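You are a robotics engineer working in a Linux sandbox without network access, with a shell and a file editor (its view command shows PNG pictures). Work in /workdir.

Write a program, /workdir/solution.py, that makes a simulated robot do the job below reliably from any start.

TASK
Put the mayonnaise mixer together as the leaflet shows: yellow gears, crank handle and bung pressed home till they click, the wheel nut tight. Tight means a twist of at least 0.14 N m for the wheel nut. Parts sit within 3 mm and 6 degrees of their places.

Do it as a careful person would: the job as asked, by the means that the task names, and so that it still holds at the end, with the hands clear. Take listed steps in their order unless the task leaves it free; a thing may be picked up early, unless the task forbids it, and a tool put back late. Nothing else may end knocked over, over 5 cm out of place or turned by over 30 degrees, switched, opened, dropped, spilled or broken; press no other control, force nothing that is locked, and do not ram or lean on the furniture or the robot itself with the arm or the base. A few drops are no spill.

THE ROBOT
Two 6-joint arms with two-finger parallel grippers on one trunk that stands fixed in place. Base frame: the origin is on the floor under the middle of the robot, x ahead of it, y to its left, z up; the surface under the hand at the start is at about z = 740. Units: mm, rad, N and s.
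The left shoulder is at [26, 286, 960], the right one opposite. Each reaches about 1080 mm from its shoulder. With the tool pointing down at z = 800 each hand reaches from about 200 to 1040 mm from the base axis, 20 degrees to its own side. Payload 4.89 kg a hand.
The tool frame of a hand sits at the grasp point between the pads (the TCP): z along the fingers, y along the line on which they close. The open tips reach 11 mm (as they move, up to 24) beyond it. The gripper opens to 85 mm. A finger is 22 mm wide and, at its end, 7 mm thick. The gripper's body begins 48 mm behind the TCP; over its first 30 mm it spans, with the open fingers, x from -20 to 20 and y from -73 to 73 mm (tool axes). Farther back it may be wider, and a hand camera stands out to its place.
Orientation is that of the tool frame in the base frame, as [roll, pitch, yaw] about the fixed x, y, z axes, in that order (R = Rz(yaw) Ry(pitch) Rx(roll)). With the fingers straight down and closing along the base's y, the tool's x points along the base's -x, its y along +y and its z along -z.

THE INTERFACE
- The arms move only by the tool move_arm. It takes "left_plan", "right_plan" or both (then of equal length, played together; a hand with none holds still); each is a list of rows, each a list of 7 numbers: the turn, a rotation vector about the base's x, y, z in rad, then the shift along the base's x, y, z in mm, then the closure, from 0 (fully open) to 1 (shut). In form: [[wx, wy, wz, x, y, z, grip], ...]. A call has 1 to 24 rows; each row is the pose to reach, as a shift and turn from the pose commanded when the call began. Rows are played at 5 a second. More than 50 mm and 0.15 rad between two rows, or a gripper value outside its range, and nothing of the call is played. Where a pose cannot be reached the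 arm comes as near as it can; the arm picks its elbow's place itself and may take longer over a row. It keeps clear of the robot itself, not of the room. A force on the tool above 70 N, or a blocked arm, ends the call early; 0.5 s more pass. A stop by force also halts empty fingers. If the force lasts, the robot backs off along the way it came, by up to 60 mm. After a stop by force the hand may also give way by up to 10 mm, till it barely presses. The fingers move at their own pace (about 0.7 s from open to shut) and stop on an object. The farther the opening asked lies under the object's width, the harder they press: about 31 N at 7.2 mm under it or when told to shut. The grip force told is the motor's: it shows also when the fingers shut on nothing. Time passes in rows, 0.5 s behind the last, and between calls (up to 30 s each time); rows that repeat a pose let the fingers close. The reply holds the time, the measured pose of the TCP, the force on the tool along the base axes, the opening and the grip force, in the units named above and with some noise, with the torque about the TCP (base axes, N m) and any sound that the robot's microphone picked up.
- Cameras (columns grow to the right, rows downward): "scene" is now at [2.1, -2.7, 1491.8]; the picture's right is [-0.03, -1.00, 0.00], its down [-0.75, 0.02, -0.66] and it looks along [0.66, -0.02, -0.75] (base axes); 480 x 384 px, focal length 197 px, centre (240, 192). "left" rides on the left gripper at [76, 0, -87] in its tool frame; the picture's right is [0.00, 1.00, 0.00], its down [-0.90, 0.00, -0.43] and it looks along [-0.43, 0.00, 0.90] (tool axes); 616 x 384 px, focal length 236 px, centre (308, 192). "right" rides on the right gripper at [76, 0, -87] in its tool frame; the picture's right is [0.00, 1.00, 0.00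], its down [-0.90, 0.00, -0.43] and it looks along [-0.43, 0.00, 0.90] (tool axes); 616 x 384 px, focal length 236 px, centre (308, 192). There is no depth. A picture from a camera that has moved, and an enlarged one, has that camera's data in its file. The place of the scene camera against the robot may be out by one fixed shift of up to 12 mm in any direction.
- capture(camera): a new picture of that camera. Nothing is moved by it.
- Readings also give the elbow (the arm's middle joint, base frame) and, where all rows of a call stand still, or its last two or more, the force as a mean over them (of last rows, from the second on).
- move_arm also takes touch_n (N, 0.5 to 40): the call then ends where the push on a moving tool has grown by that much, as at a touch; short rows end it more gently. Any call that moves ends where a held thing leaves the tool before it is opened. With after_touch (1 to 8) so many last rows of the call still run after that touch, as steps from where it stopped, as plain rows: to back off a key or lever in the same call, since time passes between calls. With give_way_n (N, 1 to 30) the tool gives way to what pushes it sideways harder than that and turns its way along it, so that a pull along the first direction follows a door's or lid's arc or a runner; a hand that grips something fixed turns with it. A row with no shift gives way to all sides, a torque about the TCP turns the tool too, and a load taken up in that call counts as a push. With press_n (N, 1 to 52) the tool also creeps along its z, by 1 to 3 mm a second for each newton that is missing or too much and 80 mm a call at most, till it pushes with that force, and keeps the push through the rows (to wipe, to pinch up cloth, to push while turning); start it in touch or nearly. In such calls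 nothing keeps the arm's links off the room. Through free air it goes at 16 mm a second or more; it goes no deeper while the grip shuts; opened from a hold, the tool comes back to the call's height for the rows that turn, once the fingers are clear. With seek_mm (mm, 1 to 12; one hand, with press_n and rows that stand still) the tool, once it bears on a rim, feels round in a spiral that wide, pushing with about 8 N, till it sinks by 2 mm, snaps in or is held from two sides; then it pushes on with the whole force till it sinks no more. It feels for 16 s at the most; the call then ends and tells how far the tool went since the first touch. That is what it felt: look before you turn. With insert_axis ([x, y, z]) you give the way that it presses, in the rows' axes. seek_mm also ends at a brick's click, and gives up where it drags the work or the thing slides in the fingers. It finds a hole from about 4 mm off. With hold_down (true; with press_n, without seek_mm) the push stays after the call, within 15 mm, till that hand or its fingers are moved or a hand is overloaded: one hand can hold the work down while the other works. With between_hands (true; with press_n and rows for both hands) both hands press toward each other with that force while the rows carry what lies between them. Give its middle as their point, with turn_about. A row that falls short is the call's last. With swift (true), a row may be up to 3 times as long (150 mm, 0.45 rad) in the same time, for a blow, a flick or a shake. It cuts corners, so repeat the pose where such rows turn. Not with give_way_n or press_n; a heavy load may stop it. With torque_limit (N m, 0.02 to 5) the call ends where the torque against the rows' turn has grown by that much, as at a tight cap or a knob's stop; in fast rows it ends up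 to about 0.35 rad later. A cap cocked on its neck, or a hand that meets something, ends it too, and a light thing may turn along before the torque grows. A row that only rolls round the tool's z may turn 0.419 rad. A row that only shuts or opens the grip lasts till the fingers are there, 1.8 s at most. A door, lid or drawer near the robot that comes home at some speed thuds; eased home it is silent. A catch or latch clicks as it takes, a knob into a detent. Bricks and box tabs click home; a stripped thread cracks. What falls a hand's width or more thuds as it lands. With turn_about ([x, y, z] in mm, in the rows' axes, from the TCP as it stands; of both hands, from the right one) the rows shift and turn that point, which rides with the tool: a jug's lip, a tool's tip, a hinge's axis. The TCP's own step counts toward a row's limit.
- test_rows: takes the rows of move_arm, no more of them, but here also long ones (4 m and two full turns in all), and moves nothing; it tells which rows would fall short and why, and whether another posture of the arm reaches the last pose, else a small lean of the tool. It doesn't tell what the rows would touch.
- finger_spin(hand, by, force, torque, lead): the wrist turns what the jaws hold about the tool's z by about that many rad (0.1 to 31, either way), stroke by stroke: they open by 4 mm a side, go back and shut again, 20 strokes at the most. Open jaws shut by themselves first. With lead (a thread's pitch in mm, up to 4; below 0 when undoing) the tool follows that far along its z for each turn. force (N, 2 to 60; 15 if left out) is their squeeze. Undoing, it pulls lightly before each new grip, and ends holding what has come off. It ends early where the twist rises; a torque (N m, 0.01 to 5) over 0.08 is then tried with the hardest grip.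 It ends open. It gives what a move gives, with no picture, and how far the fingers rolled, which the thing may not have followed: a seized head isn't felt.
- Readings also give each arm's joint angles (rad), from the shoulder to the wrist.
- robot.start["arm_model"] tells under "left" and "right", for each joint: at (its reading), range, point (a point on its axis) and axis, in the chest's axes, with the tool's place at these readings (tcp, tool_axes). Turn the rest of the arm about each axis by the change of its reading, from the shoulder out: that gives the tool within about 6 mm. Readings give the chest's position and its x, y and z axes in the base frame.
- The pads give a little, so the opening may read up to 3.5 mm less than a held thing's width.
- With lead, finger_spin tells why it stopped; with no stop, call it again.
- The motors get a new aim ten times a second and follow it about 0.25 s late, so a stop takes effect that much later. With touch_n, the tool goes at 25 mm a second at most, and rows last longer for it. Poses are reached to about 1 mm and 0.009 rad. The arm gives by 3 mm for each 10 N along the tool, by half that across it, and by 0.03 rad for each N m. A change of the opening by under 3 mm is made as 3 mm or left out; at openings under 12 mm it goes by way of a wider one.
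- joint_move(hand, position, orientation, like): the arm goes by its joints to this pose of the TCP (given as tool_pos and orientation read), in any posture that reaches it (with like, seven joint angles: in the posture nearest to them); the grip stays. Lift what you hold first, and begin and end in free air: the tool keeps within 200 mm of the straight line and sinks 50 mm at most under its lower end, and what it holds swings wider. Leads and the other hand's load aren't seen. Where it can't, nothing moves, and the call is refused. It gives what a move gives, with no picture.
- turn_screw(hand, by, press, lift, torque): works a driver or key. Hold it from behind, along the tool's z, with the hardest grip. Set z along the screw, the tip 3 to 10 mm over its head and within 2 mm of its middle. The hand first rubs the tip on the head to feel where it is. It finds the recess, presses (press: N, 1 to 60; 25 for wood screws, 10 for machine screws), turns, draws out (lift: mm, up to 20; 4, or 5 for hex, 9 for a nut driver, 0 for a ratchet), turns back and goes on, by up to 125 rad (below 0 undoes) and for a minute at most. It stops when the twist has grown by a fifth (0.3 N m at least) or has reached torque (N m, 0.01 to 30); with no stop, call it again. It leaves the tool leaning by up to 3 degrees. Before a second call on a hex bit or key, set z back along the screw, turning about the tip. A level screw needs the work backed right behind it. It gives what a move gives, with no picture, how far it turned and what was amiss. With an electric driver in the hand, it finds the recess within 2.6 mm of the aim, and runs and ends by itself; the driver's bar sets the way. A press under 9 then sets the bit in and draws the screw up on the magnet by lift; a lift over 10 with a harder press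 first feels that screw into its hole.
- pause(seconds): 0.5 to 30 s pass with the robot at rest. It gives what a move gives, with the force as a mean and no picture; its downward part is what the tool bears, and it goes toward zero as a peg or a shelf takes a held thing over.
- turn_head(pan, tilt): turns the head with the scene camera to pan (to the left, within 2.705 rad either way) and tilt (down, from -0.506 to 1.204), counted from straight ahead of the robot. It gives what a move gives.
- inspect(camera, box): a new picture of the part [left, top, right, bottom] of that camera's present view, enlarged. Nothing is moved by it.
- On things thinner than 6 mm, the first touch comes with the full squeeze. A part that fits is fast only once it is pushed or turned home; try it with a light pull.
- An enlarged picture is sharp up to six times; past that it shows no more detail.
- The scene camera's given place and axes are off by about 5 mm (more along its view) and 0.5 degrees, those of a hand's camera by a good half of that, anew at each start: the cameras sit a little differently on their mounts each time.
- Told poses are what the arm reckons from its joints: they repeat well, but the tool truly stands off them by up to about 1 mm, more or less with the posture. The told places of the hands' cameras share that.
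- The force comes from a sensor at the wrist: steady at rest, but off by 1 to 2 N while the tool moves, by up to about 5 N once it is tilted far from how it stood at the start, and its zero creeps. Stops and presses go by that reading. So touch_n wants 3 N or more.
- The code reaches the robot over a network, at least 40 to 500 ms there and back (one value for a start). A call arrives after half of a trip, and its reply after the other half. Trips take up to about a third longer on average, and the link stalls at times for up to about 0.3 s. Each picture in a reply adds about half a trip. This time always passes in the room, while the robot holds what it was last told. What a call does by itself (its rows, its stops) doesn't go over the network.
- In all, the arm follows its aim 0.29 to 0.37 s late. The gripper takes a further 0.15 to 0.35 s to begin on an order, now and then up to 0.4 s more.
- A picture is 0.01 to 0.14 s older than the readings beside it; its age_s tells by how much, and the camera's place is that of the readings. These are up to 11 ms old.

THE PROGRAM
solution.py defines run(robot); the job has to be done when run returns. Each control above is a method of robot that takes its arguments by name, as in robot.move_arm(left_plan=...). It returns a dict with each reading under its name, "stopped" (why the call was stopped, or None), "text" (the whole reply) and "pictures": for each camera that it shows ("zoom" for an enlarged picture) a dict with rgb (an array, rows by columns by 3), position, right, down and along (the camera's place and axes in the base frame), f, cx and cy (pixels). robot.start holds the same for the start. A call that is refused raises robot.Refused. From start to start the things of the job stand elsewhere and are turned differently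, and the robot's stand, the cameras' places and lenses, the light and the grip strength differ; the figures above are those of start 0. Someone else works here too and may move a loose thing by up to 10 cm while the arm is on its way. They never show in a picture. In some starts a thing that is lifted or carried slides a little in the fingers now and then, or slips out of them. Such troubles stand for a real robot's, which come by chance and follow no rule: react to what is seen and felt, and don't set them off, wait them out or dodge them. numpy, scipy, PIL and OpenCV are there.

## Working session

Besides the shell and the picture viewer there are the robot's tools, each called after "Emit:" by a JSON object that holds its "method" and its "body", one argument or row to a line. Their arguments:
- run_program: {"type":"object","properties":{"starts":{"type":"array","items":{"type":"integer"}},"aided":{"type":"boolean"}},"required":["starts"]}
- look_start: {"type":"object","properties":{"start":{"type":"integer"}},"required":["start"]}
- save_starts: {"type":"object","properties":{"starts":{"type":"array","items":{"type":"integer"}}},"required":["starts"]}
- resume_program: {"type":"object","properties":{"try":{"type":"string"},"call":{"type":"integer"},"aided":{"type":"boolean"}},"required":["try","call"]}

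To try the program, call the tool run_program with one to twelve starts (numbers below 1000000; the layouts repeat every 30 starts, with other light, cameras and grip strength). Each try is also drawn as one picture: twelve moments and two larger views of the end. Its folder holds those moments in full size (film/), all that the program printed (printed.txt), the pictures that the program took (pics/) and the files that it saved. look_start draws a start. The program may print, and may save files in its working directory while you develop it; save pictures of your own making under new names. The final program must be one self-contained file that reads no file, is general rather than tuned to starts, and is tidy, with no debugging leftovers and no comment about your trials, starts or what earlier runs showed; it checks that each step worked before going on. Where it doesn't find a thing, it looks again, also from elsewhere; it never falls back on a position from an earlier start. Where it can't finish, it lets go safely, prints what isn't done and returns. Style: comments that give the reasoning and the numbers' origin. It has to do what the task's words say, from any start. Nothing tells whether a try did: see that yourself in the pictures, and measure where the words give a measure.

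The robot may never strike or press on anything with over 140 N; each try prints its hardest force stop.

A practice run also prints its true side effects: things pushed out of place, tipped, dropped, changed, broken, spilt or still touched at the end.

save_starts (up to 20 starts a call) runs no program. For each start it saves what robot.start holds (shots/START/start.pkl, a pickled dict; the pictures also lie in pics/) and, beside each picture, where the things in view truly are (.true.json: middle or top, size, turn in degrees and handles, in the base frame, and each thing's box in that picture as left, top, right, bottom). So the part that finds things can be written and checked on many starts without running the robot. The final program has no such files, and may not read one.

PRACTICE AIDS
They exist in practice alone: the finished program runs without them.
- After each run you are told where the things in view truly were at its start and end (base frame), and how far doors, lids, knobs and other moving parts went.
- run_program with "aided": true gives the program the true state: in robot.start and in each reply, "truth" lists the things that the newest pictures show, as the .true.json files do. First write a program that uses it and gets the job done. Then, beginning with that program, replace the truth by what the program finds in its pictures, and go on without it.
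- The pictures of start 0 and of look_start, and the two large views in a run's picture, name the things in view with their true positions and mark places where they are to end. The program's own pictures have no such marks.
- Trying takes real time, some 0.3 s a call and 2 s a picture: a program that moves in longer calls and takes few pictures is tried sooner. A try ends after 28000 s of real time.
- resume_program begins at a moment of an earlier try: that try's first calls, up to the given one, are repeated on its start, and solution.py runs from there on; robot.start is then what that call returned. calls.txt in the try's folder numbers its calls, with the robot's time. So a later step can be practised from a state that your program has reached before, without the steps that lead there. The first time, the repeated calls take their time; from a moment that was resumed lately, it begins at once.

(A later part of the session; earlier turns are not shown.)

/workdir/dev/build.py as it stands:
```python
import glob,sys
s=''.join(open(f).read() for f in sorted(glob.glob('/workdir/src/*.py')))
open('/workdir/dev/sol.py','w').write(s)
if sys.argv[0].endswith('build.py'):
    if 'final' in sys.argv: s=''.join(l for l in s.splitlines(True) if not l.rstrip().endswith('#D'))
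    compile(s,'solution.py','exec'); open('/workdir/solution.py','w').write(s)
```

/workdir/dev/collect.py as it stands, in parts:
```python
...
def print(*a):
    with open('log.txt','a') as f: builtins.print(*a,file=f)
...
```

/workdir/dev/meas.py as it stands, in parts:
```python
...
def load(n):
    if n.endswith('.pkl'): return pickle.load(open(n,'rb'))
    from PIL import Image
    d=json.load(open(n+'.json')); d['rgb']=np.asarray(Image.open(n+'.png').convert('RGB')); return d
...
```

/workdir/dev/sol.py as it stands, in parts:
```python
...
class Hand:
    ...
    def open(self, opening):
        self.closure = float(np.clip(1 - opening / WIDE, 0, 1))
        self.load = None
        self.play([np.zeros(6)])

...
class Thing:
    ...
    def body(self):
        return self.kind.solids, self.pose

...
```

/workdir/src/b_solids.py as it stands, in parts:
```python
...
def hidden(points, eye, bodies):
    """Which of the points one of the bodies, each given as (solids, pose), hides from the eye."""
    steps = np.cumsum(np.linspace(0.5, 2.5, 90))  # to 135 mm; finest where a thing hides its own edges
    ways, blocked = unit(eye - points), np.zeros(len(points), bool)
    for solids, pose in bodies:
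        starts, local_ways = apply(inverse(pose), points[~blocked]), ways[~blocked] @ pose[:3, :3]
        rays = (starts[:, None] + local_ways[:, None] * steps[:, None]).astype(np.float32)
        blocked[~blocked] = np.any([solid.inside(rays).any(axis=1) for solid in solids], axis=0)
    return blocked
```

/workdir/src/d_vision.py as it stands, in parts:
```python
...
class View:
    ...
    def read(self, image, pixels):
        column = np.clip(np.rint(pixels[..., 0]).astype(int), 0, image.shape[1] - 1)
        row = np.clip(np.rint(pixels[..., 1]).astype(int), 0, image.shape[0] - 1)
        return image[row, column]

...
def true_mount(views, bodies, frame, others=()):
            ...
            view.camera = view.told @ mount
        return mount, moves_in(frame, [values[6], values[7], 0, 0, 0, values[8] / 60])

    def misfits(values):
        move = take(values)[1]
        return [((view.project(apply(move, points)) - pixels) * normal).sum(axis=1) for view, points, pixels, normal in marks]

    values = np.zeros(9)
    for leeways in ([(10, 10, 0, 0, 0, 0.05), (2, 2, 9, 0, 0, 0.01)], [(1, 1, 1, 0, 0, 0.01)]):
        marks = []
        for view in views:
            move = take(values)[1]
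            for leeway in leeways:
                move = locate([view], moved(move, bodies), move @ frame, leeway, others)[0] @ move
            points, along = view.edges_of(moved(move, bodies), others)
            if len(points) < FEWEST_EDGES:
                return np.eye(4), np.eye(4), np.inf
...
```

```bash
cd /workdir && cat src/e_hand.py src/f_job.py src/g_debug.py
```

```text
# ------------------------------------------------------------------ the hands

DOWN = pose_of(axes=np.diag([-1.0, 1.0, -1.0]))
WIDE = 85.0
MOST_HEADING = 2.3  # the wrist turns 3.05 rad either way, and the arm's own swing takes up to 0.7 of that


class Trouble(Exception):
    """The job can't go on."""


class Slipped(Exception):
    """What a hand held has left its fingers."""


def pointing_down(position, heading=0.0):
    """A tool pose; at heading 0 the fingers close along y and the camera is on the robot's side."""
    return pose_of(position, heading) @ DOWN


def heading_of(tool):
    return yaw_of(tool @ DOWN)


class Hand:
    """One arm with its gripper and camera."""

    def __init__(self, robot, side):
        self.robot, self.side = robot, side
        self.mount = np.eye(4)
        self.clicks = 0
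        self.load = None  # the thing in its fingers
        self.take(robot.start)
        self.closure = float(np.clip(1 - self.opening / WIDE, 0, 1))
        self.lens = View(robot.start["pictures"][side], self.mount, self.pose, self.opening)
        self.lens_place = inverse(self.pose) @ self.lens.told

    def take(self, reply):
        self.pose = pose_of(reply[self.side + "_tool_pos"],
                            axes=Rotation.from_euler("xyz", reply[self.side + "_orientation"]).as_matrix())
        self.opening, self.stopped = reply[self.side + "_width"], reply.get("stopped")
        self.clicks += "snap" in reply["text"]
        self.reply = reply  #D
        if self.stopped or "heard" in reply["text"]: log("    !", self.side, (self.stopped or "")[:70], [x for x in reply["text"].split("\n") if "heard" in x], self.pose[:3, 3])  #D

    def play(self, steps, **options):
        """Plays steps (turn, shift); tells whether they ran to their end."""
        rows = [[*map(float, step), self.closure] for step in steps]
        self.take(self.robot.move_arm(**{self.side + "_plan": rows}, **options))
        if self.load and self.opening < self.load.kind.width - 5:
            raise Slipped
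        return not self.stopped

    def shift(self, way, twist=(0, 0, 0), pace=40.0, **options):
        """Goes this far, at `pace` mm a row, and comes to rest; tells whether it got there."""
        whole = np.concatenate([twist, way])
        count = int(max(1, np.ceil(np.linalg.norm(way) / pace), np.ceil(np.linalg.norm(twist) / 0.13)))
        for done in range(0, count, 23):
            steps = [whole * (k + 1) / count for k in range(min(23, count - done))]
            if not self.play(steps + steps[-1:], **options):
                return False
        return True

    def move(self, goal, **options):
        return self.shift(goal[:3, 3] - self.pose[:3, 3], turn_between(self.pose, goal), **options)

    def rise(self, way):
        """Straight up: gently out of whatever it is in, then briskly."""
        self.shift(min(way, 25) * UP, pace=8)
        if way > 25:
            self.shift((way - 25) * UP)

    def travel(self, goal, height):
        """Up to that height at least, across, and over the goal; the wrist turns by way of heading 0."""
        if self.pose[2, 3] < height - 3:
            self.shift((height - self.pose[2, 3]) * UP)
        legs = [shifted(goal, max(0.0, height - goal[2, 3]) * UP)]
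        start, end = heading_of(self.pose), heading_of(goal)
        if abs(end - start) > 2.5:
            legs.insert(0, pointing_down((self.pose[:3, 3] + legs[0][:3, 3]) / 2, (start + end) / 2))
        for leg in legs:
            if not self.move(leg) and not self.move(leg, pace=20, touch_n=10):
                raise Trouble(f"the {self.side} arm was stopped on its way: {self.stopped}")

    def steer(self, point, goal, heights):
        """Brings a point of the tool frame down to these heights over the goal in turn; tells whether it met nothing.

        The joints have about 0.5 mm of slack. Mending the miss only while going down keeps that
        slack on one side, and mending it in part keeps the tool from swinging to and fro.
        """
        for height in heights:
            miss = goal + height * UP - apply(self.pose, point)
            if np.hypot(*miss[:2]) < 1.5:
                miss[:2] *= 0.7
            if not self.shift(miss, pace=5, touch_n=6):
                return False
        return True

    def open(self, opening):
        self.closure = float(np.clip(1 - opening / WIDE, 0, 1))
        self.load = None
        self.play([np.zeros(6)])

    def press(self, force):
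        """Pushes along the fingers for two seconds."""
        self.play([np.zeros(6)] * 10, press_n=force)

    def look(self, point=None, size=0.0):
        """The camera's view, or an enlarged one that is `size` mm high at the point."""
        if point is None:
            picture = self.robot.capture(camera=self.side)["pictures"][self.side]
        else:
            self.lens.camera = self.pose @ self.lens_place @ self.mount
            whole = np.array(self.lens.blind.shape[::-1])
            half = whole / 2 * np.clip(size * self.lens.scale(point) / whole[1], 1 / 6, 1)
            middle = np.clip(self.lens.project(point), half, whole - half)
            box = [round(float(edge)) for edge in (*(middle - half), *(middle + half))]
            picture = self.robot.inspect(camera=self.side, box=box)["pictures"]["zoom"]
        view = View(picture, self.mount, self.pose, self.opening)
        keep_view(view, picture, self)  #D
        return view


# ------------------------------------------------------------------ the job

LOOKOUT = 1120.0  # from this height a hand's camera sees a whole tray
# Where a part is tried again when it meets a rim, in mm along the tool's x and y. One camera
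# judges x worst, since a shift along its line of sight hardly shows.
RETRIES = ((0, 0), (0, 0), (1.2, 0), (-1.2, 0), (0, 1.1), (0, -1.1), (2.3, 0), (-2.3, 0),
           (1.2, 1.2), (-1.2, -1.2), (1.2, -1.2), (-1.2, 1.2))


@dataclass(eq=False)
class Thing:
    kind: Kind
    pose: np.ndarray
    seated: bool = False
    held: np.ndarray = None  # its pose in the tool frame while it is gripped

    @property
    def body(self):
        return self.kind.solids, self.pose

    @property
    def middle(self):
        return apply(self.pose, [0, 0, self.kind.size[1] / 2])


@dataclass
class Seat:
    """A part's place on its mate."""
    mate: Thing
    offset: tuple
    meshes: Thing = None  # the gear whose teeth it has to fit


def grasp_of(kind, pose, skew):
    """The tool's pose for gripping a part that stands so."""
    return pose @ pointing_down(np.add(kind.grip, fingertip(kind.width) * UP), skew)


def turns_of(kind):
    """The turns that leave a part as good as unturned."""
    return [pose_of(yaw=yaw) for yaw in np.arange(0, 2 * np.pi - 0.01, kind.period or np.pi / 36)]


class Job:
    def __init__(self, robot):
        self.robot = robot
        self.left, self.right = Hand(robot, "left"), Hand(robot, "right")
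        self.things = []
        self.jar = self.lid = None
        self.steps = ["first beater", "second beater", "lid", "first gear", "second gear", "crank wheel",
                      "wheel nut", "crank handle", "bung", "dripper", "needle"]

    def assemble(self):
        left, right = self.left, self.right
        self.park(right)
        views = self.survey(left, (670, 340))
        lid = self.find(left, LID, views)
        self.calibrate(left, lid)
        views = self.survey(left, lid.pose[:2, 3] - (90, 0))
        beaters = [self.find(left, BEATER, views) for _ in SOCKETS]
        self.jar = self.find(left, JAR, self.survey(left, (660, 0), enlarged=False))
        self.jar.seated = True
        self.confirm(left, self.jar, pointing_down([*self.jar.pose[:2, 3] + (50, 0), 980]))
        for beater, x in zip(beaters, SOCKETS):
            self.build_in(left, beater, Seat(self.jar, (x, 0, 16)))
        self.build_in(left, lid, Seat(self.jar, (0, 0, 86)))
        self.lid = lid
        self.park(left)

        self.calibrate(right, lid)
        views = self.survey(right, (660, -290))
        # The plain parts come last, when the places of the coloured ones are ruled out.
        first, second, wheel, dripper, bung, needle, handle, nut = (
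            self.find(right, kind, views) for kind in (GEAR, GEAR, WHEEL, DRIPPER, BUNG, NEEDLE, HANDLE, NUT))
        self.things += [Thing(GEAR_TRAY, pose) for _, pose in self.finds(GEAR_TRAY, views)[:1]]
        self.build_in(right, first, Seat(beaters[0], (0, 0, 87)))
        self.build_in(right, second, Seat(beaters[1], (0, 0, 87), meshes=first))
        self.build_in(right, wheel, Seat(lid, (POST, 0, 16), meshes=second))
        self.build_in(right, nut, Seat(lid, (POST, 0, 44.5)))
        self.build_in(right, handle, Seat(wheel, (PIN, 0, 12)))
        self.build_in(right, bung, Seat(lid, (*BUNG_HOLE, 4)))
        self.build_in(right, dripper, Seat(lid, (*DRIPPER_HOLE, 2)))
        self.build_in(right, needle, Seat(dripper, (0, 0, 8)))
        self.park(right)

    # -------------------------------------------------------------- keeping clear

    def bodies(self, but=()):
        return [thing.body for thing in self.things if thing not in but]

    def clear_height(self, hand):
        """The TCP's height at which the fingers and their load pass over everything."""
        tops = [thing.pose[2, 3] + thing.kind.size[1] for thing in self.things if thing is not hand.load]
        hanging = hand.load.held[2, 3] if hand.load else fingertip(hand.opening)
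        return max(tops + [TRAY + BEATER.size[1]]) + 25 + hanging

    def travel(self, hand, goal):
        hand.travel(goal, self.clear_height(hand))

    def park(self, hand):
        self.travel(hand, pointing_down([520, 400 if hand is self.left else -400, LOOKOUT]))

    def awkwardness(self, thing, tools, opening):
        """For each of the tool's poses at the thing: how near the other things are, and how far the wrist is turned."""
        others = self.bodies(but=[thing])
        points = edges_from(tools[0][:3, 3] + 900 * UP, others, 2.5)[0]
        costs = []
        for tool in tools:
            local = apply(inverse(tool), points)
            room = min(block.distance(local).min() for block in [*gripper(opening), WRIST])
            heading = abs(heading_of(tool))
            costs.append(max(0.0, 7 - room) ** 2 + 2 * heading ** 2 + 1000 * (heading > MOST_HEADING))
        return np.array(costs)

    # -------------------------------------------------------------- looking for things

    def survey(self, hand, centre, enlarged=True):
        """Views of the table round the centre, as (view, middle, span): a whole one, then six enlarged."""
        centre = np.clip(centre, (520, -480), (700, 480))
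        self.travel(hand, pointing_down([centre[0] - 60, centre[1], LOOKOUT]))
        hand.open(WIDE)
        middles = [centre + shift for shift in itertools.product((-130, 0, 130), (-100, 100))] if enlarged else []
        return [(hand.look(), centre, 220)] + [(hand.look(np.array([*m, TRAY + 25]), 170), m, 130) for m in middles]

    def finds(self, kind, views, but=None, wrong=()):
        """The likely places of this kind in the views, other than those that are taken or known to be wrong."""
        taken = [(thing.pose[:2, 3], 0.7 * (thing.kind.size[0] + kind.size[0])) for thing in self.things
                 if thing is not but and kind is not GEAR_TRAY and thing.kind is not GEAR_TRAY]
        taken += [(pose[:2, 3], 6) for pose in wrong]
        found = [find for view, middle, span in (views[:1] if kind.likeness >= np.pi else views[1:])
                 for find in search(view, kind, middle, span, taken)]
        log("  finds", kind.name, [(round(m, 2), p[:2, 3].round()) for m, p in distinct(found)[:3]])  #D
        # Merit adds up to 0.3 for colour to the edges' agreement. Beyond x = 860 stands the leaflet, with its pictures of parts.
        return [(merit, pose) for merit, pose in distinct(found) if merit > kind.least + 0.2 and pose[0, 3] < 860]

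    def seek(self, hand, kind, views, but=None, wrong=()):
        """The best place of this kind in the views, or else in new ones from round about."""
        centre = views[0][1]
        for shift in ((-70, 60), (70, -60), (0, 180), (0, -180), None):
            found = self.finds(kind, views, but, wrong)
            if found:
                return found[0][1]
            if shift:
                views = self.survey(hand, centre + shift, enlarged=kind.likeness < np.pi)
        raise Trouble(f"the {kind.name} is nowhere to be seen standing")

    def find(self, hand, kind, views):
        self.things.append(Thing(kind, self.seek(hand, kind, views)))
        return self.things[-1]

    def find_again(self, hand, thing, wrong=()):
        views = self.survey(hand, thing.pose[:2, 3], enlarged=thing.kind.likeness < np.pi)
        thing.pose = self.seek(hand, thing.kind, views, thing, wrong)

    def confirm(self, hand, thing, tool):
        """Looks at the thing from this pose of the tool; tells whether it stands about where it was thought to."""
        self.travel(hand, tool)
        view = hand.look(thing.middle, 60 + 1.4 * max(thing.kind.size))
        pose, score = standing(view, thing.kind, thing.pose, 8, self.bodies(but=[thing]))
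        log("  confirm", thing.kind.name, round(score, 2), (pose - thing.pose)[:3, 3], round(np.degrees(yaw_of(pose)), 1))  #D
        if score >= thing.kind.least:
            thing.pose = pose
        return score >= thing.kind.least

    def calibrate(self, hand, lid):
        """Finds how the hand's camera truly sits, from five views of the lid with the wrist turned to and fro."""
        for _ in range(3):
            hand.open(WIDE)
            views = []
            for heading, height in ((1.57, 120), (1.57, 210), (0, 160), (-1.57, 210), (-1.57, 120)):
                self.travel(hand, pointing_down(lid.middle + height * UP, heading) @ pose_of([-25, 0, 0]))
                views.append(hand.look(lid.middle, 170))
            mount, move, misfit = true_mount(views, [(lid.kind.solids, lid.pose)], lid.pose, self.bodies(but=[lid]))
            log("calib", hand.side, mount[:3, 3], 1000 * turn_between(np.eye(4), mount), (move @ lid.pose - lid.pose)[:2, 3], round(misfit, 2))  #D
            if misfit < 0.5:  # views of a lid that stood still agree to 0.2 or 0.3 mm
                hand.mount = mount
                self.carry_along(lid, move)
                return
            self.find_mixer(hand) if lid.seated else self.find_again(hand, lid)
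        raise Trouble(f"the {hand.side} camera's views of the lid don't agree")

    def carry_along(self, thing, move):
        for other in self.things:
            if other is thing or (thing.seated and other.seated):
                other.pose = move @ other.pose

    def mixer_moved(self, view, reach, but=()):
        """How the mixer has moved according to this view; None if it isn't within reach of its place."""
        base = self.lid or self.jar
        shown = [thing for thing in self.things if thing.seated and thing not in but and (base is self.jar or thing is not self.jar)]
        move, score = locate([view], [thing.body for thing in shown], base.pose,
                             (reach, reach, 0, 0, 0, reach / 70), self.bodies(but=shown))
        log("  mixer", round(score, 2), (move @ base.pose - base.pose)[:2, 3], round(np.degrees(yaw_of(move)), 2))  #D
        return move if score > 0.35 else None

    def find_mixer(self, hand):
        raise Trouble("the mixer is not where it was")

    # -------------------------------------------------------------- picking up

    def best_skew(self, thing, seat, barred):
        """The gripper's turn against the part that has most room, both where it stands and where it goes."""
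        kind = thing.kind
        skews = np.arange(-36, 36) * np.pi / 36
        skews = skews[np.abs(wrap(skews, np.pi)) <= kind.skew + 1e-6]
        grasps = [grasp_of(kind, thing.pose, skew) for skew in skews]
        costs = self.awkwardness(thing, grasps, kind.width + 18)
        for heading in barred:
            costs += [40 * max(0.0, 1 - abs(wrap(heading_of(grasp) - heading, np.pi))) for grasp in grasps]
        if kind.period > 1:  # with a finer period the part goes in at whatever heading is best there
            place = self.seat_pose(kind, seat)
            costs += np.min([self.awkwardness(thing, [grasp_of(kind, place @ again, skew) for skew in skews],
                                              kind.width + 10) for again in turns_of(kind)], axis=0)
        return skews[costs.argmin()]

    def pick(self, hand, thing, seat):
        kind, wrong, barred = thing.kind, [], []
        for _ in range(8):
            self.rise_clear(hand)
            hand.open(kind.width + 18)
            skew = self.best_skew(thing, seat, barred)
            heading = heading_of(grasp_of(kind, thing.pose, skew))
            if not self.confirm(hand, thing, shifted(grasp_of(kind, thing.pose, skew), 90 * UP)):
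                wrong.append(thing.pose)
                self.find_again(hand, thing, wrong)
                continue
            skew = self.best_skew(thing, seat, barred)
            grasp = grasp_of(kind, thing.pose, skew)
            if abs(heading_of(grasp) - heading) > 0.5:
                continue
            hand.move(shifted(grasp, (hand.pose[2, 3] - grasp[2, 3]) * UP))
            if not hand.steer(np.zeros(3), grasp[:3, 3], (12, 0)):
                barred.append(heading)
                continue
            # Someone may have moved it while the hand came down.
            others = self.bodies(but=[thing])
            pose, score = standing(self.look_in_hand(hand, kind), kind, thing.pose, 2.5, others)
            log("  pre", round(score, 2), (pose - thing.pose)[:2, 3], "heading", round(heading_of(hand.pose), 2), "off", (inverse(hand.pose) @ grasp_of(kind, pose, skew))[:3, 3])  #D
            if score < kind.least or apart(pose, thing.pose) > 2.5:
                continue
            thing.pose = pose
            miss = grasp_of(kind, pose, skew)[:3, 3] - hand.pose[:3, 3]
            if np.linalg.norm(miss) > 1:
                hand.shift(miss, touch_n=6)
            hand.open(0)
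            if abs(hand.opening - kind.width) > 4:
                hand.open(kind.width + 18)
                continue
            # The jaws centre it, but it still stands on its foot: so its height is known.
            move, score = locate([self.look_in_hand(hand, kind)], [thing.body], self.pad_frame(hand),
                                 (1.5, 2.5, 0.2, 0.02, 0.02, 0.1 * bool(kind.period)), [*others, (kind.holder, pose)])
            thing.pose = move @ pose
            thing.held, hand.load = inverse(hand.pose) @ thing.pose, thing
            log("  gripped", round(score, 2), hand.opening, thing.held[:3, 3])  #D
            hand.rise(30)
            return
        raise Trouble(f"the {kind.name} could not be gripped")

    def rise_clear(self, hand):
        if self.clear_height(hand) > hand.pose[2, 3] + 3:
            hand.rise(self.clear_height(hand) - hand.pose[2, 3])

    @staticmethod
    def pad_frame(hand):
        return hand.pose @ pose_of([0, 0, fingertip(hand.opening) - 8])

    @staticmethod
    def look_in_hand(hand, kind):
        below = fingertip(kind.width) + kind.grip[2] - kind.size[1] / 2
        return hand.look(apply(hand.pose, [0, 0, below]), 55 + max(kind.size[0], 0.45 * kind.size[1]))

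    # -------------------------------------------------------------- setting in

    def seat_pose(self, kind, seat):
        """Where the part belongs: square to the jar as in the leaflet, but with its teeth in its neighbour's gaps."""
        square = yaw_of((self.lid or self.jar).pose)
        place, yaw = apply(seat.mate.pose, seat.offset), square
        if seat.meshes:
            # Pitches that the neighbour is turned on from having a gap toward this part; this one turns the other way.
            ahead = wrap((yaw_of(seat.meshes.pose) - square) / GEAR_PITCH - 0.5, 1.0)
            yaw -= ahead * kind.likeness
        if kind is LID:  # the shafts may lean in their sockets; meet them halfway
            place[:2] += 0.5 * (np.mean([thing.pose[:2, 3] for thing in self.things if thing.kind is BEATER], axis=0)
                                - apply(self.jar.pose, [np.mean(SOCKETS), 0, 0])[:2])
        return pose_of(place, yaw)

    def goal_for(self, thing, seat, heading=None):
        """The part's pose in its seat, turned so that the gripper has most room there, or nearest to the heading."""
        place, kind = self.seat_pose(thing.kind, seat), thing.kind
        places = [place @ again for again in turns_of(kind)]
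        tools = [place @ inverse(thing.held) for place in places]
        if heading is None:
            return places[self.awkwardness(thing, tools, kind.width + 10).argmin()]
        return places[np.argmin([abs(heading_of(tool) - heading) for tool in tools])]

    def sight_seat(self, hand, thing, seat):
        """Looks at the seat past the held part, from straight over it: there the arm errs as it will when it sets it in."""
        for _ in range(3):
            place = self.goal_for(thing, seat)
            tool = shifted(place @ inverse(thing.held), (thing.kind.entry + 55) * UP)
            if thing.kind is LID:  # it would hide the jar
                tool = shifted(tool, 110 * self.jar.pose[:3, 1])
            self.travel(hand, tool)
            thing.pose = hand.pose @ thing.held
            view = hand.look(place[:3, 3] + 15 * UP, 150 if self.lid is None else 120)
            move = self.mixer_moved(view, 7)
            if move is None:
                self.find_mixer(hand)
                continue
            self.carry_along(self.jar, move)
            beaters = [other for other in self.things if other.kind is BEATER and thing.kind is LID]
            for other in (seat.mate, seat.meshes, *beaters):
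                if other:
                    self.refine(view, other)
            return
        raise Trouble("the mixer can't be made out")

    def refine(self, view, thing):
        """Finds where a built-in part has settled within its play, and how it has turned."""
        spin = thing.kind.likeness / 2 if thing.kind.likeness < 2 else 0.01
        move, score = locate([view], [thing.body], thing.pose, (1, 1, 0, 0, 0, spin), self.bodies(but=[thing]))
        log("  refine", thing.kind.name, round(score, 2), (move @ thing.pose - thing.pose)[:2, 3], round(np.degrees(yaw_of(move)), 1))  #D
        if score > 0.3:
            thing.pose = move @ thing.pose

    def check_grip(self, hand, thing, view):
        """Measures anew how the part sits in the fingers; tells whether it sits as it did.

        The pads let it slide down, along them, and tilt between them. A fit that is that free is
        less exact, so it only counts where it agrees clearly better.
        """
        thing.pose = hand.pose @ thing.held
        spin, others = 0.03 * bool(thing.kind.period), self.bodies(but=[thing])
        (firm, firm_score), (free, free_score) = (
            locate([view], [thing.body], self.pad_frame(hand), leeway, others)
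            for leeway in ((1, 1, 0.2, 0.02, 0.01, spin), (6, 1, 14, 0.06 if thing.kind is LID else 0.02, 0.22, spin)))
        slid = free_score > firm_score + 0.08
        log("  grip", round(firm_score, 2), round(free_score, 2), *[np.concatenate([(inverse(hand.pose) @ m @ thing.pose - thing.held)[:3, 3], np.degrees(hand.pose[:3, :3].T @ turn_between(np.eye(4), m))]) for m in (firm, free)], "SLID" * slid)  #D
        if max(firm_score, free_score) > 0.3:
            thing.pose = (free if slid else firm) @ thing.pose
            thing.held = inverse(hand.pose) @ thing.pose
        return not slid

    def height_over(self, hand, thing, place):
        return (hand.pose @ thing.held)[2, 3] - place[2, 3]

    def line_up(self, hand, thing, seat):
        """Brings the part upright over its seat, and looks that neither it nor the mixer has shifted; gives its goal."""
        kind, heading = thing.kind, heading_of(self.goal_for(thing, seat) @ inverse(thing.held))
        for _ in range(4):
            place = self.goal_for(thing, seat, heading)
            tool, height = place @ inverse(thing.held), max(self.height_over(hand, thing, place), kind.entry + 15)
            hand.move(shifted(tool, height * UP))
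            hand.steer(thing.held[:3, 3], place[:3, 3], [kind.entry + 12])
            view = self.look_in_hand(hand, kind)
            steady = self.check_grip(hand, thing, view)
            move = self.mixer_moved(view, 3)
            if move is not None and apart(move @ place, place) > 1.5:
                self.sight_seat(hand, thing, seat)
            elif steady:
                break
        return self.goal_for(thing, seat, heading)

    def set_in(self, hand, thing, seat):
        """Sets the held part into its seat, and presses it home if it clicks."""
        kind = thing.kind
        for attempt, aside in enumerate(RETRIES):
            if attempt % 4 < 2:
                self.sight_seat(hand, thing, seat)
            place = self.line_up(hand, thing, seat)
            aim = place[:3, 3] + hand.pose[:3, :2] @ aside
            hand.clicks = 0
            if hand.steer(thing.held[:3, 3], aim, kind.entry + np.array([7, 4, 2])):
                log("  aim", aside, "miss", hand.pose[:3, :2].T @ (apply(hand.pose, thing.held[:3, 3]) - aim), "tilt", round(np.degrees(tilt_of(hand.pose @ thing.held)), 2), "heading", round(heading_of(hand.pose), 2))  #D
                # Slowly where it may meet the rim: a stop takes a quarter of a second.
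                if hand.shift(-6 * UP, pace=1.5, touch_n=4):
                    hand.shift(-(self.height_over(hand, thing, place) + 4) * UP, pace=3, touch_n=4)
            height = self.height_over(hand, thing, place)
            log("  touch", kind.name, round(height, 1), hand.reply[hand.side + "_wrist_force"])  #D
            # The bung is tight from its very tip; any other part that is in has gone 3 mm at least.
            if height < kind.entry - 3 or (kind is BUNG and height < kind.entry + 1):
                for force in (24, 32) if kind.clicks else (10,):
                    if not hand.clicks and (kind.clicks or height > 1.2):
                        hand.press(force)
                        height = self.height_over(hand, thing, place)
                        log("  press", force, round(height, 1), hand.clicks, hand.reply[hand.side + "_wrist_force"])  #D
                        if height > 3:
                            break
            if height < 1.6:
                thing.pose = place
                return
            log("  MISS")  #D
            hand.rise(kind.entry + 15 - height)
        raise Trouble(f"the {kind.name} would not go into its place")

    def tighten(self, hand, nut):
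        """Runs the nut down its 6.5 mm of thread, 1 mm a turn, till it is tight."""
        hand.load, top = None, hand.pose[2, 3]
        for _ in range(4):
            # 0.2 N m is safely over the 0.14 asked, and too little to turn the jar on its pad.
            hand.take(self.robot.finger_spin(hand=hand.side, by=13, force=20, torque=0.2, lead=1))
            log("  spin", hand.pose[:3, 3], round(heading_of(hand.pose), 2), [x for x in hand.reply["text"].split("\n") if not x.startswith(("left", "right", "chest", "head"))], hand.reply[hand.side + "_wrist_torque"])  #D
            if hand.stopped:
                break
        if "twist" not in (hand.stopped or "") or top - hand.pose[2, 3] < 4:
            raise Trouble("the wheel nut did not run down and come tight")
        nut.pose = shifted(nut.pose, -6.5 * UP)

    def in_place(self, hand, thing):
        """Looks whether the part that was let go sits where it belongs."""
        view = hand.look(thing.middle, 130)
        move = self.mixer_moved(view, 6, but=[thing])
        if move is not None:
            self.carry_along(self.jar, move)
        spin = min(thing.kind.likeness / 2, 0.05)
        move, score = locate([view], [thing.body], thing.pose, (1.2, 1.2, 8, 0.08, 0.08, spin), self.bodies(but=[thing]))
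        pose = move @ thing.pose
        log("  result", thing.kind.name, round(score, 2), (pose - thing.pose)[:3, 3], "tilt", round(np.degrees(tilt_of(pose)), 1), "yaw", round(np.degrees(yaw_of(move)), 1), "t", hand.reply["time_s"])  #D
        self.refine(view, thing)
        return score > 0.3 and abs(pose[2, 3] - thing.pose[2, 3]) < 3 and tilt_of(pose) < 0.1

    def build_in(self, hand, thing, seat):
        log(self.steps[0].upper())  #D
        self.pick(hand, thing, seat)
        self.set_in(hand, thing, seat)
        if thing.kind.clicks and not hand.clicks: log("  NOCLICK")  #D
        if thing.kind is NUT:
            self.tighten(hand, thing)
        hand.open(thing.kind.width + 10)
        thing.seated = True
        hand.rise(70)
        if not self.in_place(hand, thing): log("  NOTINPLACE")  #D
        self.steps.pop(0)


def run(robot):
    job = Job(robot)
    try:
        job.assemble()
    except (Trouble, Slipped, robot.Refused) as trouble:
        print(f"Stopped: {trouble!r}. Not done: {', '.join(job.steps)}.")
    finally:  #D
        save_views()  #D
import pickle  #D
np.set_printoptions(precision=2, suppress=True, linewidth=200, legacy="1.25")  #D
VIEWS = []  #D
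def log(*a):  #D
    with open("log.txt", "a") as f: print(*a, file=f)  #D
def keep_view(view, picture, hand):  #D
    VIEWS.append(dict(pic={k: v for k, v in picture.items() if k != "rgb"}, tool=hand.pose, opening=hand.opening, mount=hand.mount))  #D
    log("    #%d" % (len(VIEWS) - 1))  #D
def save_views():  #D
    pickle.dump(VIEWS, open("views.pkl", "wb"))  #D
```

```bash
cd /workdir && python - <<'E'
import re
p='src/d_vision.py'; s=open(p).read()
s=s.replace("[(10, 10, 0, 0, 0, 0.05), (2, 2, 9, 0, 0, 0.01)]","[(16, 16, 0, 0, 0, 0.05), (2, 2, 9, 0, 0, 0.01)]")
open(p,'w').write(s)
p='src/b_solids.py'; s=open(p).read()
s=s.replace("""    for solids, pose in bodies:
        starts, local_ways""","""    for solids, pose in (body for body in bodies if body[0]):
        starts, local_ways""")
open(p,'w').write(s)
E
python dev/build.py && python - <<'E'
import pickle,glob
f=sorted(glob.glob('/workdir/shots/*/start.pkl'))[0]
d=pickle.load(open(f,'rb')); print(d.keys())
E
```

```text
dict_keys(['stopped', 'text', 'time_s', 'left_tool_pos', 'left_orientation', 'left_wrist_force', 'left_wrist_torque', 'left_width', 'left_grip_force', 'left_joint angles', 'left_elbow', 'right_tool_pos', 'right_orientation', 'right_wrist_force', 'right_wrist_torque', 'right_width', 'right_grip_force', 'right_joint angles', 'right_elbow', 'chest position', 'chest axes', 'head pan, tilt', 'pictures', 'arm_model'])
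```

Emit:
{"method": "run_program", "body": {
  "starts": [0,1,2,3]
}}

```text
start 0: the program ran to its end; ended at 658 s after 287 calls; force stops 0; side effects: none; picture: runs/012_start0/film.png
truly, at the start (base frame, mm): mixer jar middle [685.0, -4.0, 786.0], turned 97.0 degrees; mixer beater middle [554.0, 364.0, 795.0], turned -85.0 degrees; mixer beater middle [563.0, 264.0, 795.0], turned -85.0 degrees; mixer lid middle [719.0, 318.0, 768.0], turned -85.0 degrees; crank wheel middle [636.0, -280.0, 755.0], turned -82.0 degrees; oil dripper middle [743.0, -255.0, 775.0], turned -82.0 degrees; dripper needle middle [753.0, -324.0, 784.0], turned -82.0 degrees; small gear middle [532.0, -295.0, 755.0], turned -82.0 degrees; small gear middle [546.0, -394.0, 755.0], turned -82.0 degrees; wheel nut middle [647.0, -360.0, 751.0], turned -82.0 degrees; crank handle middle [655.0, -419.0, 760.0], turned -82.0 degrees; lid bung middle [763.0, -394.0, 758.0], turned -82.0 degrees; whisk tray middle [659.0, 313.0, 751.0], turned -85.0 degrees; gear tray middle [649.0, -339.0, 753.0], turned -82.0 degrees; mixer leaflet middle [937.0, -47.0, 873.0], turned -90.0 degrees
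truly, at the end (base frame, mm): mixer jar middle [686.0, -4.0, 786.0], turned 97.0 degrees; mixer beater middle [690.0, -38.0, 807.0], turned -83.0 degrees; mixer beater middle [684.0, 4.0, 807.0], turned -82.0 degrees; mixer lid middle [686.0, -4.0, 850.0], turned 98.0 degrees; crank wheel middle [677.0, 55.0, 853.0], turned 98.0 degrees; oil dripper middle [743.0, -255.0, 775.0], turned -82.0 degrees; dripper needle middle [753.0, -324.0, 784.0], turned -82.0 degrees; small gear middle [690.0, -38.0, 854.0], turned -81.0 degrees; small gear middle [684.0, 4.0, 854.0], turned -148.0 degrees; wheel nut middle [678.0, 55.0, 871.0], turned -76.0 degrees; crank handle middle [655.0, -419.0, 760.0], turned -82.0 degrees; lid bung middle [763.0, -394.0, 758.0], turned -82.0 degrees; mixer leaflet middle [937.0, -47.0, 873.0], turned -90.0 degrees; whisk tray middle [659.0, 313.0, 751.0], turned -85.0 degrees; gear tray middle [649.0, -339.0, 753.0], turned -82.0 degrees
Stopped: Trouble('the wheel nut did not run down and come tight'). Not done: wheel nut, crank handle, bung, dripper, needle.

start 1: the program ran to its end; ended at 822 s after 388 calls; force stops 0; side effects: none; picture: runs/012_start1/film.png
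truly, at the start (base frame, mm): mixer jar middle [722.0, -90.0, 786.0], turned 30.0 degrees; mixer beater middle [658.0, 387.0, 795.0], turned -99.0 degrees; mixer beater middle [642.0, 288.0, 795.0], turned -99.0 degrees; mixer lid middle [806.0, 303.0, 768.0], turned -99.0 degrees; crank wheel middle [690.0, -283.0, 755.0], turned -86.0 degrees; oil dripper middle [799.0, -265.0, 775.0], turned -86.0 degrees; dripper needle middle [804.0, -335.0, 784.0], turned -86.0 degrees; small gear middle [585.0, -290.0, 755.0], turned -86.0 degrees; small gear middle [592.0, -390.0, 755.0], turned -86.0 degrees; wheel nut middle [695.0, -362.0, 751.0], turned -86.0 degrees; crank handle middle [700.0, -422.0, 760.0], turned -86.0 degrees; lid bung middle [809.0, -405.0, 758.0], turned -86.0 degrees; gear tray middle [699.0, -342.0, 753.0], turned -86.0 degrees; whisk tray middle [747.0, 312.0, 751.0], turned -99.0 degrees
truly, at the end (base frame, mm): mixer jar middle [722.0, -90.0, 786.0], turned 30.0 degrees; mixer beater middle [692.0, -107.0, 807.0], turned -60.0 degrees; mixer beater middle [729.0, -86.0, 807.0], turned -61.0 degrees; mixer lid middle [723.0, -90.0, 850.0], turned 30.0 degrees; crank wheel middle [773.0, -61.0, 853.0], turned 139.0 degrees; oil dripper middle [661.0, -94.0, 859.0], turned -66.0 degrees; dripper needle middle [661.0, -94.0, 874.0], turned -86.0 degrees; small gear middle [692.0, -107.0, 854.0], turned -98.0 degrees; small gear middle [729.0, -86.0, 854.0], turned -61.0 degrees; wheel nut middle [774.0, -60.0, 871.0], turned -84.0 degrees; crank handle middle [792.0, -50.0, 867.0], turned -10.0 degrees; lid bung middle [689.0, -142.0, 844.0], turned -155.0 degrees; gear tray middle [699.0, -342.0, 753.0], turned -86.0 degrees; whisk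 tray middle [747.0, 312.0, 751.0], turned -99.0 degrees

start 2: the program ran to its end; ended at 758 s after 376 calls; force stops 0; side effects: none; picture: runs/012_start2/film.png
truly, at the start (base frame, mm): mixer jar middle [721.0, -14.0, 786.0], turned -26.0 degrees; mixer beater middle [554.0, 378.0, 795.0], turned -91.0 degrees; mixer beater middle [552.0, 278.0, 795.0], turned -91.0 degrees; mixer lid middle [713.0, 314.0, 768.0], turned -91.0 degrees; crank wheel middle [636.0, -223.0, 755.0], turned -90.0 degrees; oil dripper middle [746.0, -213.0, 775.0], turned -90.0 degrees; dripper needle middle [746.0, -283.0, 784.0], turned -90.0 degrees; small gear middle [531.0, -224.0, 755.0], turned -90.0 degrees; small gear middle [531.0, -324.0, 755.0], turned -90.0 degrees; wheel nut middle [636.0, -303.0, 751.0], turned -90.0 degrees; crank handle middle [637.0, -363.0, 760.0], turned -90.0 degrees; lid bung middle [747.0, -353.0, 758.0], turned -90.0 degrees; whisk tray middle [653.0, 316.0, 751.0], turned -91.0 degrees; gear tray middle [641.0, -283.0, 753.0], turned -90.0 degrees; mixer leaflet middle [948.0, -8.0, 873.0], turned -89.0 degrees
truly, at the end (base frame, mm): mixer jar middle [721.0, -14.0, 786.0], turned -26.0 degrees; mixer beater middle [728.0, -18.0, 807.0], turned -115.0 degrees; mixer beater middle [690.0, 1.0, 807.0], turned -114.0 degrees; mixer lid middle [721.0, -14.0, 850.0], turned -26.0 degrees; crank wheel middle [774.0, -40.0, 853.0], turned -98.0 degrees; oil dripper middle [683.0, 35.0, 859.0], turned -116.0 degrees; dripper needle middle [683.0, 35.0, 874.0], turned -91.0 degrees; small gear middle [728.0, -18.0, 854.0], turned -116.0 degrees; small gear middle [690.0, 1.0, 854.0], turned -76.0 degrees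; wheel nut middle [774.0, -40.0, 871.0], turned -90.0 degrees; crank handle middle [793.0, -49.0, 867.0], turned -76.0 degrees; lid bung middle [659.0, -16.0, 844.0], turned -30.0 degrees; whisk tray middle [653.0, 316.0, 751.0], turned -91.0 degrees; gear tray middle [641.0, -283.0, 753.0], turned -90.0 degrees

start 3: the program ran to its end; ended at 696 s after 270 calls; force stops 0; side effects: none; picture: runs/012_start3/film.png
truly, at the start (base frame, mm): mixer jar middle [633.0, -14.0, 786.0], turned 121.0 degrees; mixer beater middle [602.0, 386.0, 795.0], turned -91.0 degrees; mixer beater middle [600.0, 286.0, 795.0], turned -91.0 degrees; mixer lid middle [761.0, 323.0, 768.0], turned -91.0 degrees; crank wheel middle [646.0, -273.0, 755.0], turned -92.0 degrees; oil dripper middle [757.0, -267.0, 775.0], turned -92.0 degrees; dripper needle middle [755.0, -337.0, 784.0], turned -92.0 degrees; small gear middle [542.0, -270.0, 755.0], turned -92.0 degrees; small gear middle [538.0, -370.0, 755.0], turned -92.0 degrees; wheel nut middle [644.0, -353.0, 751.0], turned -92.0 degrees; crank handle middle [642.0, -413.0, 760.0], turned -92.0 degrees; lid bung middle [752.0, -407.0, 758.0], turned -92.0 degrees; gear tray middle [650.0, -333.0, 753.0], turned -92.0 degrees; whisk tray middle [701.0, 324.0, 751.0], turned -91.0 degrees; mixer leaflet middle [935.0, -38.0, 873.0], turned -91.0 degrees
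truly, at the end (base frame, mm): mixer jar middle [633.0, -14.0, 786.0], turned 121.0 degrees; mixer beater middle [650.0, -44.0, 807.0], turned -61.0 degrees; mixer beater middle [629.0, -7.0, 807.0], turned -150.0 degrees; mixer lid middle [633.0, -15.0, 850.0], turned 121.0 degrees; crank wheel middle [603.0, 36.0, 853.0], turned 121.0 degrees; oil dripper middle [757.0, -267.0, 775.0], turned -92.0 degrees; dripper needle middle [755.0, -337.0, 784.0], turned -92.0 degrees; small gear middle [650.0, -44.0, 854.0], turned -85.0 degrees; small gear middle [629.0, -7.0, 854.0], turned -149.0 degrees; wheel nut middle [603.0, 36.0, 871.0], turned -91.0 degrees; crank handle middle [642.0, -413.0, 760.0], turned -92.0 degrees; lid bung middle [752.0, -407.0, 758.0], turned -92.0 degrees; whisk tray middle [701.0, 324.0, 751.0], turned -91.0 degrees; mixer leaflet middle [935.0, -38.0, 873.0], turned -91.0 degrees; gear tray middle [650.0, -333.0, 753.0], turned -92.0 degrees
Stopped: Trouble('the wheel nut did not run down and come tight'). Not done: wheel nut, crank handle, bung, dripper, needle.
```

```bash
cd /workdir && grep -v '^    #' runs/012_start0/log.txt | cut -c1-260
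```

```text
  finds lid [(1.09, array([719., 315.])), (0.64, array([721., 290.])), (0.54, array([551., 328.]))]
calib left [3.83 0.04 0.5 ] [ 0.9  -1.79 -1.78] [0.14 2.86] 0.26
  finds beater [(0.65, array([555., 363.])), (0.58, array([563., 264.])), (0.42, array([673., 388.]))]
  finds beater [(0.58, array([563., 264.])), (0.42, array([673., 388.])), (0.35, array([722., 392.]))]
  finds jar [(1.05, array([686.,  -5.])), (0.8, array([689., -31.])), (0.44, array([878., -92.]))]
  confirm jar 0.65 [ 1.26  0.84 -0.  ] 97.2
FIRST BEATER
  confirm beater 0.49 [-0.26  0.75 -0.  ] 4.3
  pre 0.63 [-0.22  0.11] heading -0.02 off [ 0.4  -0.95  0.11]
  gripped 0.58 8.0 [-0.92  0.39 91.9 ]
  mixer 0.61 [-1.06  0.05] 0.27
  refine jar 0.61 [-0.  0.] 0.0
  grip 0.7 0.7 [ 0.08 -0.29  0.    0.23  0.01  0.17] [ 0.28 -0.29 -0.51  0.24 -0.14  0.12] 
  mixer 0.61 [-0.04  0.16] 0.96
  aim (0, 0) miss [0.   0.04] tilt 0.27 heading 0.0
    ! left stopped in row 8 (left hand): the force on the tool changed by as much [] [689.9 -38.1 848.2]
  touch beater 0.3 [0.4, 0.6, 0.4]
  mixer 0.53 [-0.    0.13] -0.03
  result beater 0.72 [-0.31  0.02 -0.37] tilt 0.4 yaw -0.5 t 114.2
  refine beater 0.71 [0.04 0.07] -1.0
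SECOND BEATER
  confirm beater 0.42 [-0.05  0.51  0.  ] 5.3
  pre 0.54 [-0.21 -0.08] heading -0.7 off [ 0.36 -0.71  0.2 ]
  gripped 0.54 8.0 [ 0.25 -0.5  92.1 ]
  mixer 0.52 [ 0.36 -0.36] 0.01
  refine jar 0.56 [ 0.01 -0.03] 0.1
  grip 0.63 0.6 [ 0.35  0.82 -0.   -0.2   0.16 -0.41] [ 0.49  0.83  0.19 -0.22  0.39 -0.3 ] 
  mixer 0.51 [-0.12  0.95] 0.02
  aim (0, 0) miss [-0.25 -0.4 ] tilt 0.38 heading -0.66
    ! left stopped in row 8 (left hand): the force on the tool changed by as much [] [685.4   1.7 847.9]
  touch beater -0.2 [0.8, 1.4, 0.2]
  mixer 0.51 [0.09 0.01] -0.14
  result beater 0.56 [-0.21  0.09 -0.18] tilt 0.3 yaw 0.1 t 156.3
  refine beater 0.53 [-0.3   0.29] -0.4
LID
  confirm lid 0.81 [-0.03  0.21 -0.  ] -84.9
  pre 0.71 [-0.32  0.08] heading 1.66 off [ 0.49 -0.2   0.4 ]
  gripped 0.69 8.0 [  2.26 -44.22  41.24]
  mixer 0.43 [-0.25  0.17] -0.19
  refine jar 0.34 [0.28 0.01] -0.1
  refine beater 0.58 [-0.15  0.17] 0.2
  refine beater 0.49 [-0.25  0.02] 0.5
  grip 0.71 0.75 [-0.23  0.57 -0.03  0.02 -0.04  0.19] [-0.65  0.67 -0.29 -0.13 -0.28  0.16] 
  mixer 0.27 [-0.89  0.12] -0.35
  aim (0, 0) miss [-0.09 -0.04] tilt 0.15 heading -1.45
    ! left stopped in row 8 (left hand): the force on the tool changed by as much [] [729.9  -0.7 871.4]
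  touch lid 4.6 [-0.6, 1.7, -0.1]
  press 10 2.2 0 [-3.6, 5.2, 8.9]
  MISS
  mixer 0.49 [0.26 0.03] -0.01
  refine jar 0.43 [-0.27 -0.04] -0.3
  refine beater 0.57 [ 0.12 -0.02] -0.0
  refine beater 0.47 [ 0.11 -0.01] 0.2
  grip 0.65 0.7 [-0.17  0.35  0.12 -0.14 -0.24  0.17] [-1.14  0.43 -0.15 -0.12 -1.35 -0.17] 
  mixer 0.3 [-0.2  -0.59] 0.34
  aim (0, 0) miss [-0.37 -0.79] tilt 0.43 heading -1.44
    ! left stopped in row 9 (left hand): the force on the tool changed by as much [] [729.6  -0.7 869.2]
  touch lid 1.9 [0.9, 2.1, -1.5]
  press 10 -0.5 0 [-1.3, 1.0, 8.4]
  mixer 0.62 [ 0.06 -0.14] 0.55
  result lid 0.7 [-0.32  0.04  0.11] tilt 0.3 yaw -0.0 t 230.4
  refine lid 0.71 [-0.34 -0.04] 0.0
calib right [ 0.46 -0.62 -7.28] [0.86 1.84 0.76] [-1.57 -0.63] 0.24
  finds yellow gear [(1.01, array([ 531., -297.])), (0.96, array([ 545., -396.])), (0.31, array([ 877., -172.]))]
  finds yellow gear [(0.96, array([ 545., -396.])), (0.31, array([ 877., -172.])), (0.27, array([ 891., -177.]))]
  finds crank wheel [(0.95, array([ 634., -281.])), (0.29, array([ 623., -293.]))]
  finds dripper [(1.13, array([ 742., -256.]))]
  finds bung [(1.13, array([ 763., -394.]))]
  finds needle [(0.99, array([ 752., -325.])), (0.57, array([ 659., -422.])), (0.54, array([ 543., -326.]))]
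  finds crank handle [(1.1, array([ 655., -420.])), (0.62, array([ 664., -444.])), (0.57, array([ 645., -356.]))]
  finds wheel nut [(0.74, array([ 646., -360.])), (0.51, array([ 785., -329.])), (0.46, array([ 547., -328.]))]
  finds tray [(1.19, array([ 646., -338.])), (0.77, array([ 616., -393.]))]
FIRST GEAR
  confirm yellow gear 0.74 [-0.18  0.9   0.  ] -4.5
  pre 0.67 [-0.03  0.41] heading 0.01 off [-0.42  0.07  0.26]
  gripped 0.66 19.6 [-0.24 -0.15 33.6 ]
  mixer 0.65 [-0.25  0.34] 0.02
  refine beater 0.41 [-0.08  0.01] -2.5
  grip 0.59 0.62 [-0.15 -0.39  0.    0.04 -0.01 -0.19] [-0.82 -0.43  0.8   0.08 -0.27 -0.2 ] 
  mixer 0.65 [-0.07 -0.12] 0.0
  aim (0, 0) miss [0.38 0.08] tilt 0.25 heading 0.0
    ! right stopped in row 6 (right hand): the force on the tool changed by as muc [] [688.7 -37.8 877.5]
  touch yellow gear 0.9 [-0.1, 0.2, 1.9]
    ! right  ['heard: snap'] [689.9 -37.6 874.9]
  press 24 -1.7 1 [-0.5, -0.1, 23.3]
  mixer 0.66 [0.22 0.32] -0.22
  result yellow gear 0.65 [-0.12  0.03 -0.27] tilt 0.7 yaw 1.7 t 317.4
  refine yellow gear 0.64 [-0.13  0.1 ] 1.9
SECOND GEAR
  confirm yellow gear 0.73 [-0.71  1.34 -0.  ] -4.5
  pre 0.65 [-0.08 -0.04] heading 0.01 off [-0.39  0.44  0.36]
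  gripped 0.68 19.6 [-0.53 -0.14 33.9 ]
  mixer 0.63 [0.22 0.03] 0.04
  refine beater 0.35 [ 0.08 -0.11] 3.0
  refine yellow gear 0.0 [0. 0.] 0.0
  grip 0.58 0.58 [-0.46  0.1  -0.01  0.03 -0.01 -0.07] [-0.71  0.1   0.29  0.02 -0.02 -0.04] 
  mixer 0.68 [ 0.2  -0.07] 0.07
  aim (0, 0) miss [-0.31 -0.06] tilt 0.22 heading -1.17
    ! right stopped in row 7 (right hand): the force on the tool changed by as muc [] [683.5   4.2 877.8]
  touch yellow gear 0.9 [0.1, 0.2, 1.4]
    ! right  ['heard: snap'] [684.3   4.7 875. ]
  press 24 -1.9 1 [-0.5, 0.1, 22.1]
  mixer 0.65 [-0.27 -0.07] 0.3
  result yellow gear 0.69 [ 0.05  0.25 -0.03] tilt 0.1 yaw 0.8 t 364.2
  refine yellow gear 0.69 [0.05 0.24] 0.9
CRANK WHEEL
  confirm crank wheel 0.71 [0.2  0.26 0.  ] -81.6
  confirm crank wheel 0.73 [-0.28 -0.03 -0.  ] -81.7
  pre 0.65 [0.18 0.06] heading 1.36 off [-0.81 -0.48  0.2 ]
  gripped 0.67 21.6 [-0.88  0.16 33.52]
  mixer 0.56 [0.22 1.39] -0.13
  refine lid 0.57 [-0.01  0.01] 0.0
  refine yellow gear 0.0 [0. 0.] 0.0
  grip 0.65 0.66 [-0.43 -0.2  -0.01 -0.1  -0.19 -0.18] [-0.83 -0.19  0.35 -0.17 -0.72 -0.24] 
  mixer 0.63 [ 0.15 -1.43] 0.11
  aim (0, 0) miss [-0.58 -0.23] tilt 0.15 heading -1.76
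    ! right stopped in row 12 (right hand): the force on the tool changed by as mu [] [677.3  56.5 875.8]
  touch crank wheel 0.3 [0.3, -0.2, 0.9]
  mixer 0.58 [ 0.32 -1.67] 0.23
  result crank wheel 0.64 [-0.1   0.72 -0.07] tilt 0.9 yaw -0.0 t 425.2
  refine crank wheel 0.65 [-0.11  0.84] -0.2
WHEEL NUT
  confirm wheel nut 0.59 [-0.58 -0.39  0.  ] 0.0
  pre 0.23 [-1.16  2.13] heading 0.0 off [ 0.27  2.09 -0.44]
  confirm wheel nut 0.0 [ 0.12  0.53 -0.  ] 0.0
  finds wheel nut [(0.85, array([ 594., -311.])), (0.7, array([ 602., -334.])), (0.47, array([ 787., -319.]))]
  confirm wheel nut 0.6 [-0.71  0.34 -0.  ] -0.0
  pre 0.71 [0.02 0.4 ] heading 0.0 off [-0.15  0.51 -0.02]
  gripped 0.7 23.2 [-0.18 -0.04 29.2 ]
  mixer 0.64 [-0.19  0.42] -0.13
  refine lid 0.69 [-0.1   0.41] -0.1
  grip 0.73 0.73 [ 0.07 -0.35 -0.01  0.09 -0.04  0.  ] [ 0.41 -0.31 -0.54  0.05 -0.19  0.  ] 
  mixer 0.65 [-0.01 -0.09] -0.09
  aim (0, 0) miss [ 0.1  -0.53] tilt 0.24 heading -0.04
    ! right stopped in row 2 (right hand): the force on the tool changed by as muc [] [676.9  54.3 898.5]
  touch wheel nut -1.2 [0.1, 0.3, 1.1]
  spin [677.2  53.5 897.3] -0.47 ['time_s: 543.8', 'fingers rolled: 13.003', 'strokes: 6'] [-0.05, -0.02, -0.02]
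  spin [677.4  53.3 897. ] -0.9 ['time_s: 597.9', 'fingers rolled: 13.003', 'strokes: 6'] [-0.13, -0.03, -0.01]
    ! right the twist at the wrist rose to the torque asked for [] [677.2  54.2 896.4]
  spin [677.2  54.2 896.4] 1.03 ['time_s: 658.2', 'fingers rolled: 11.345', 'strokes: 6', 'stopped: the twist at the wrist rose to the torque asked for'] [-0.12, 0.0, -0.02]
```

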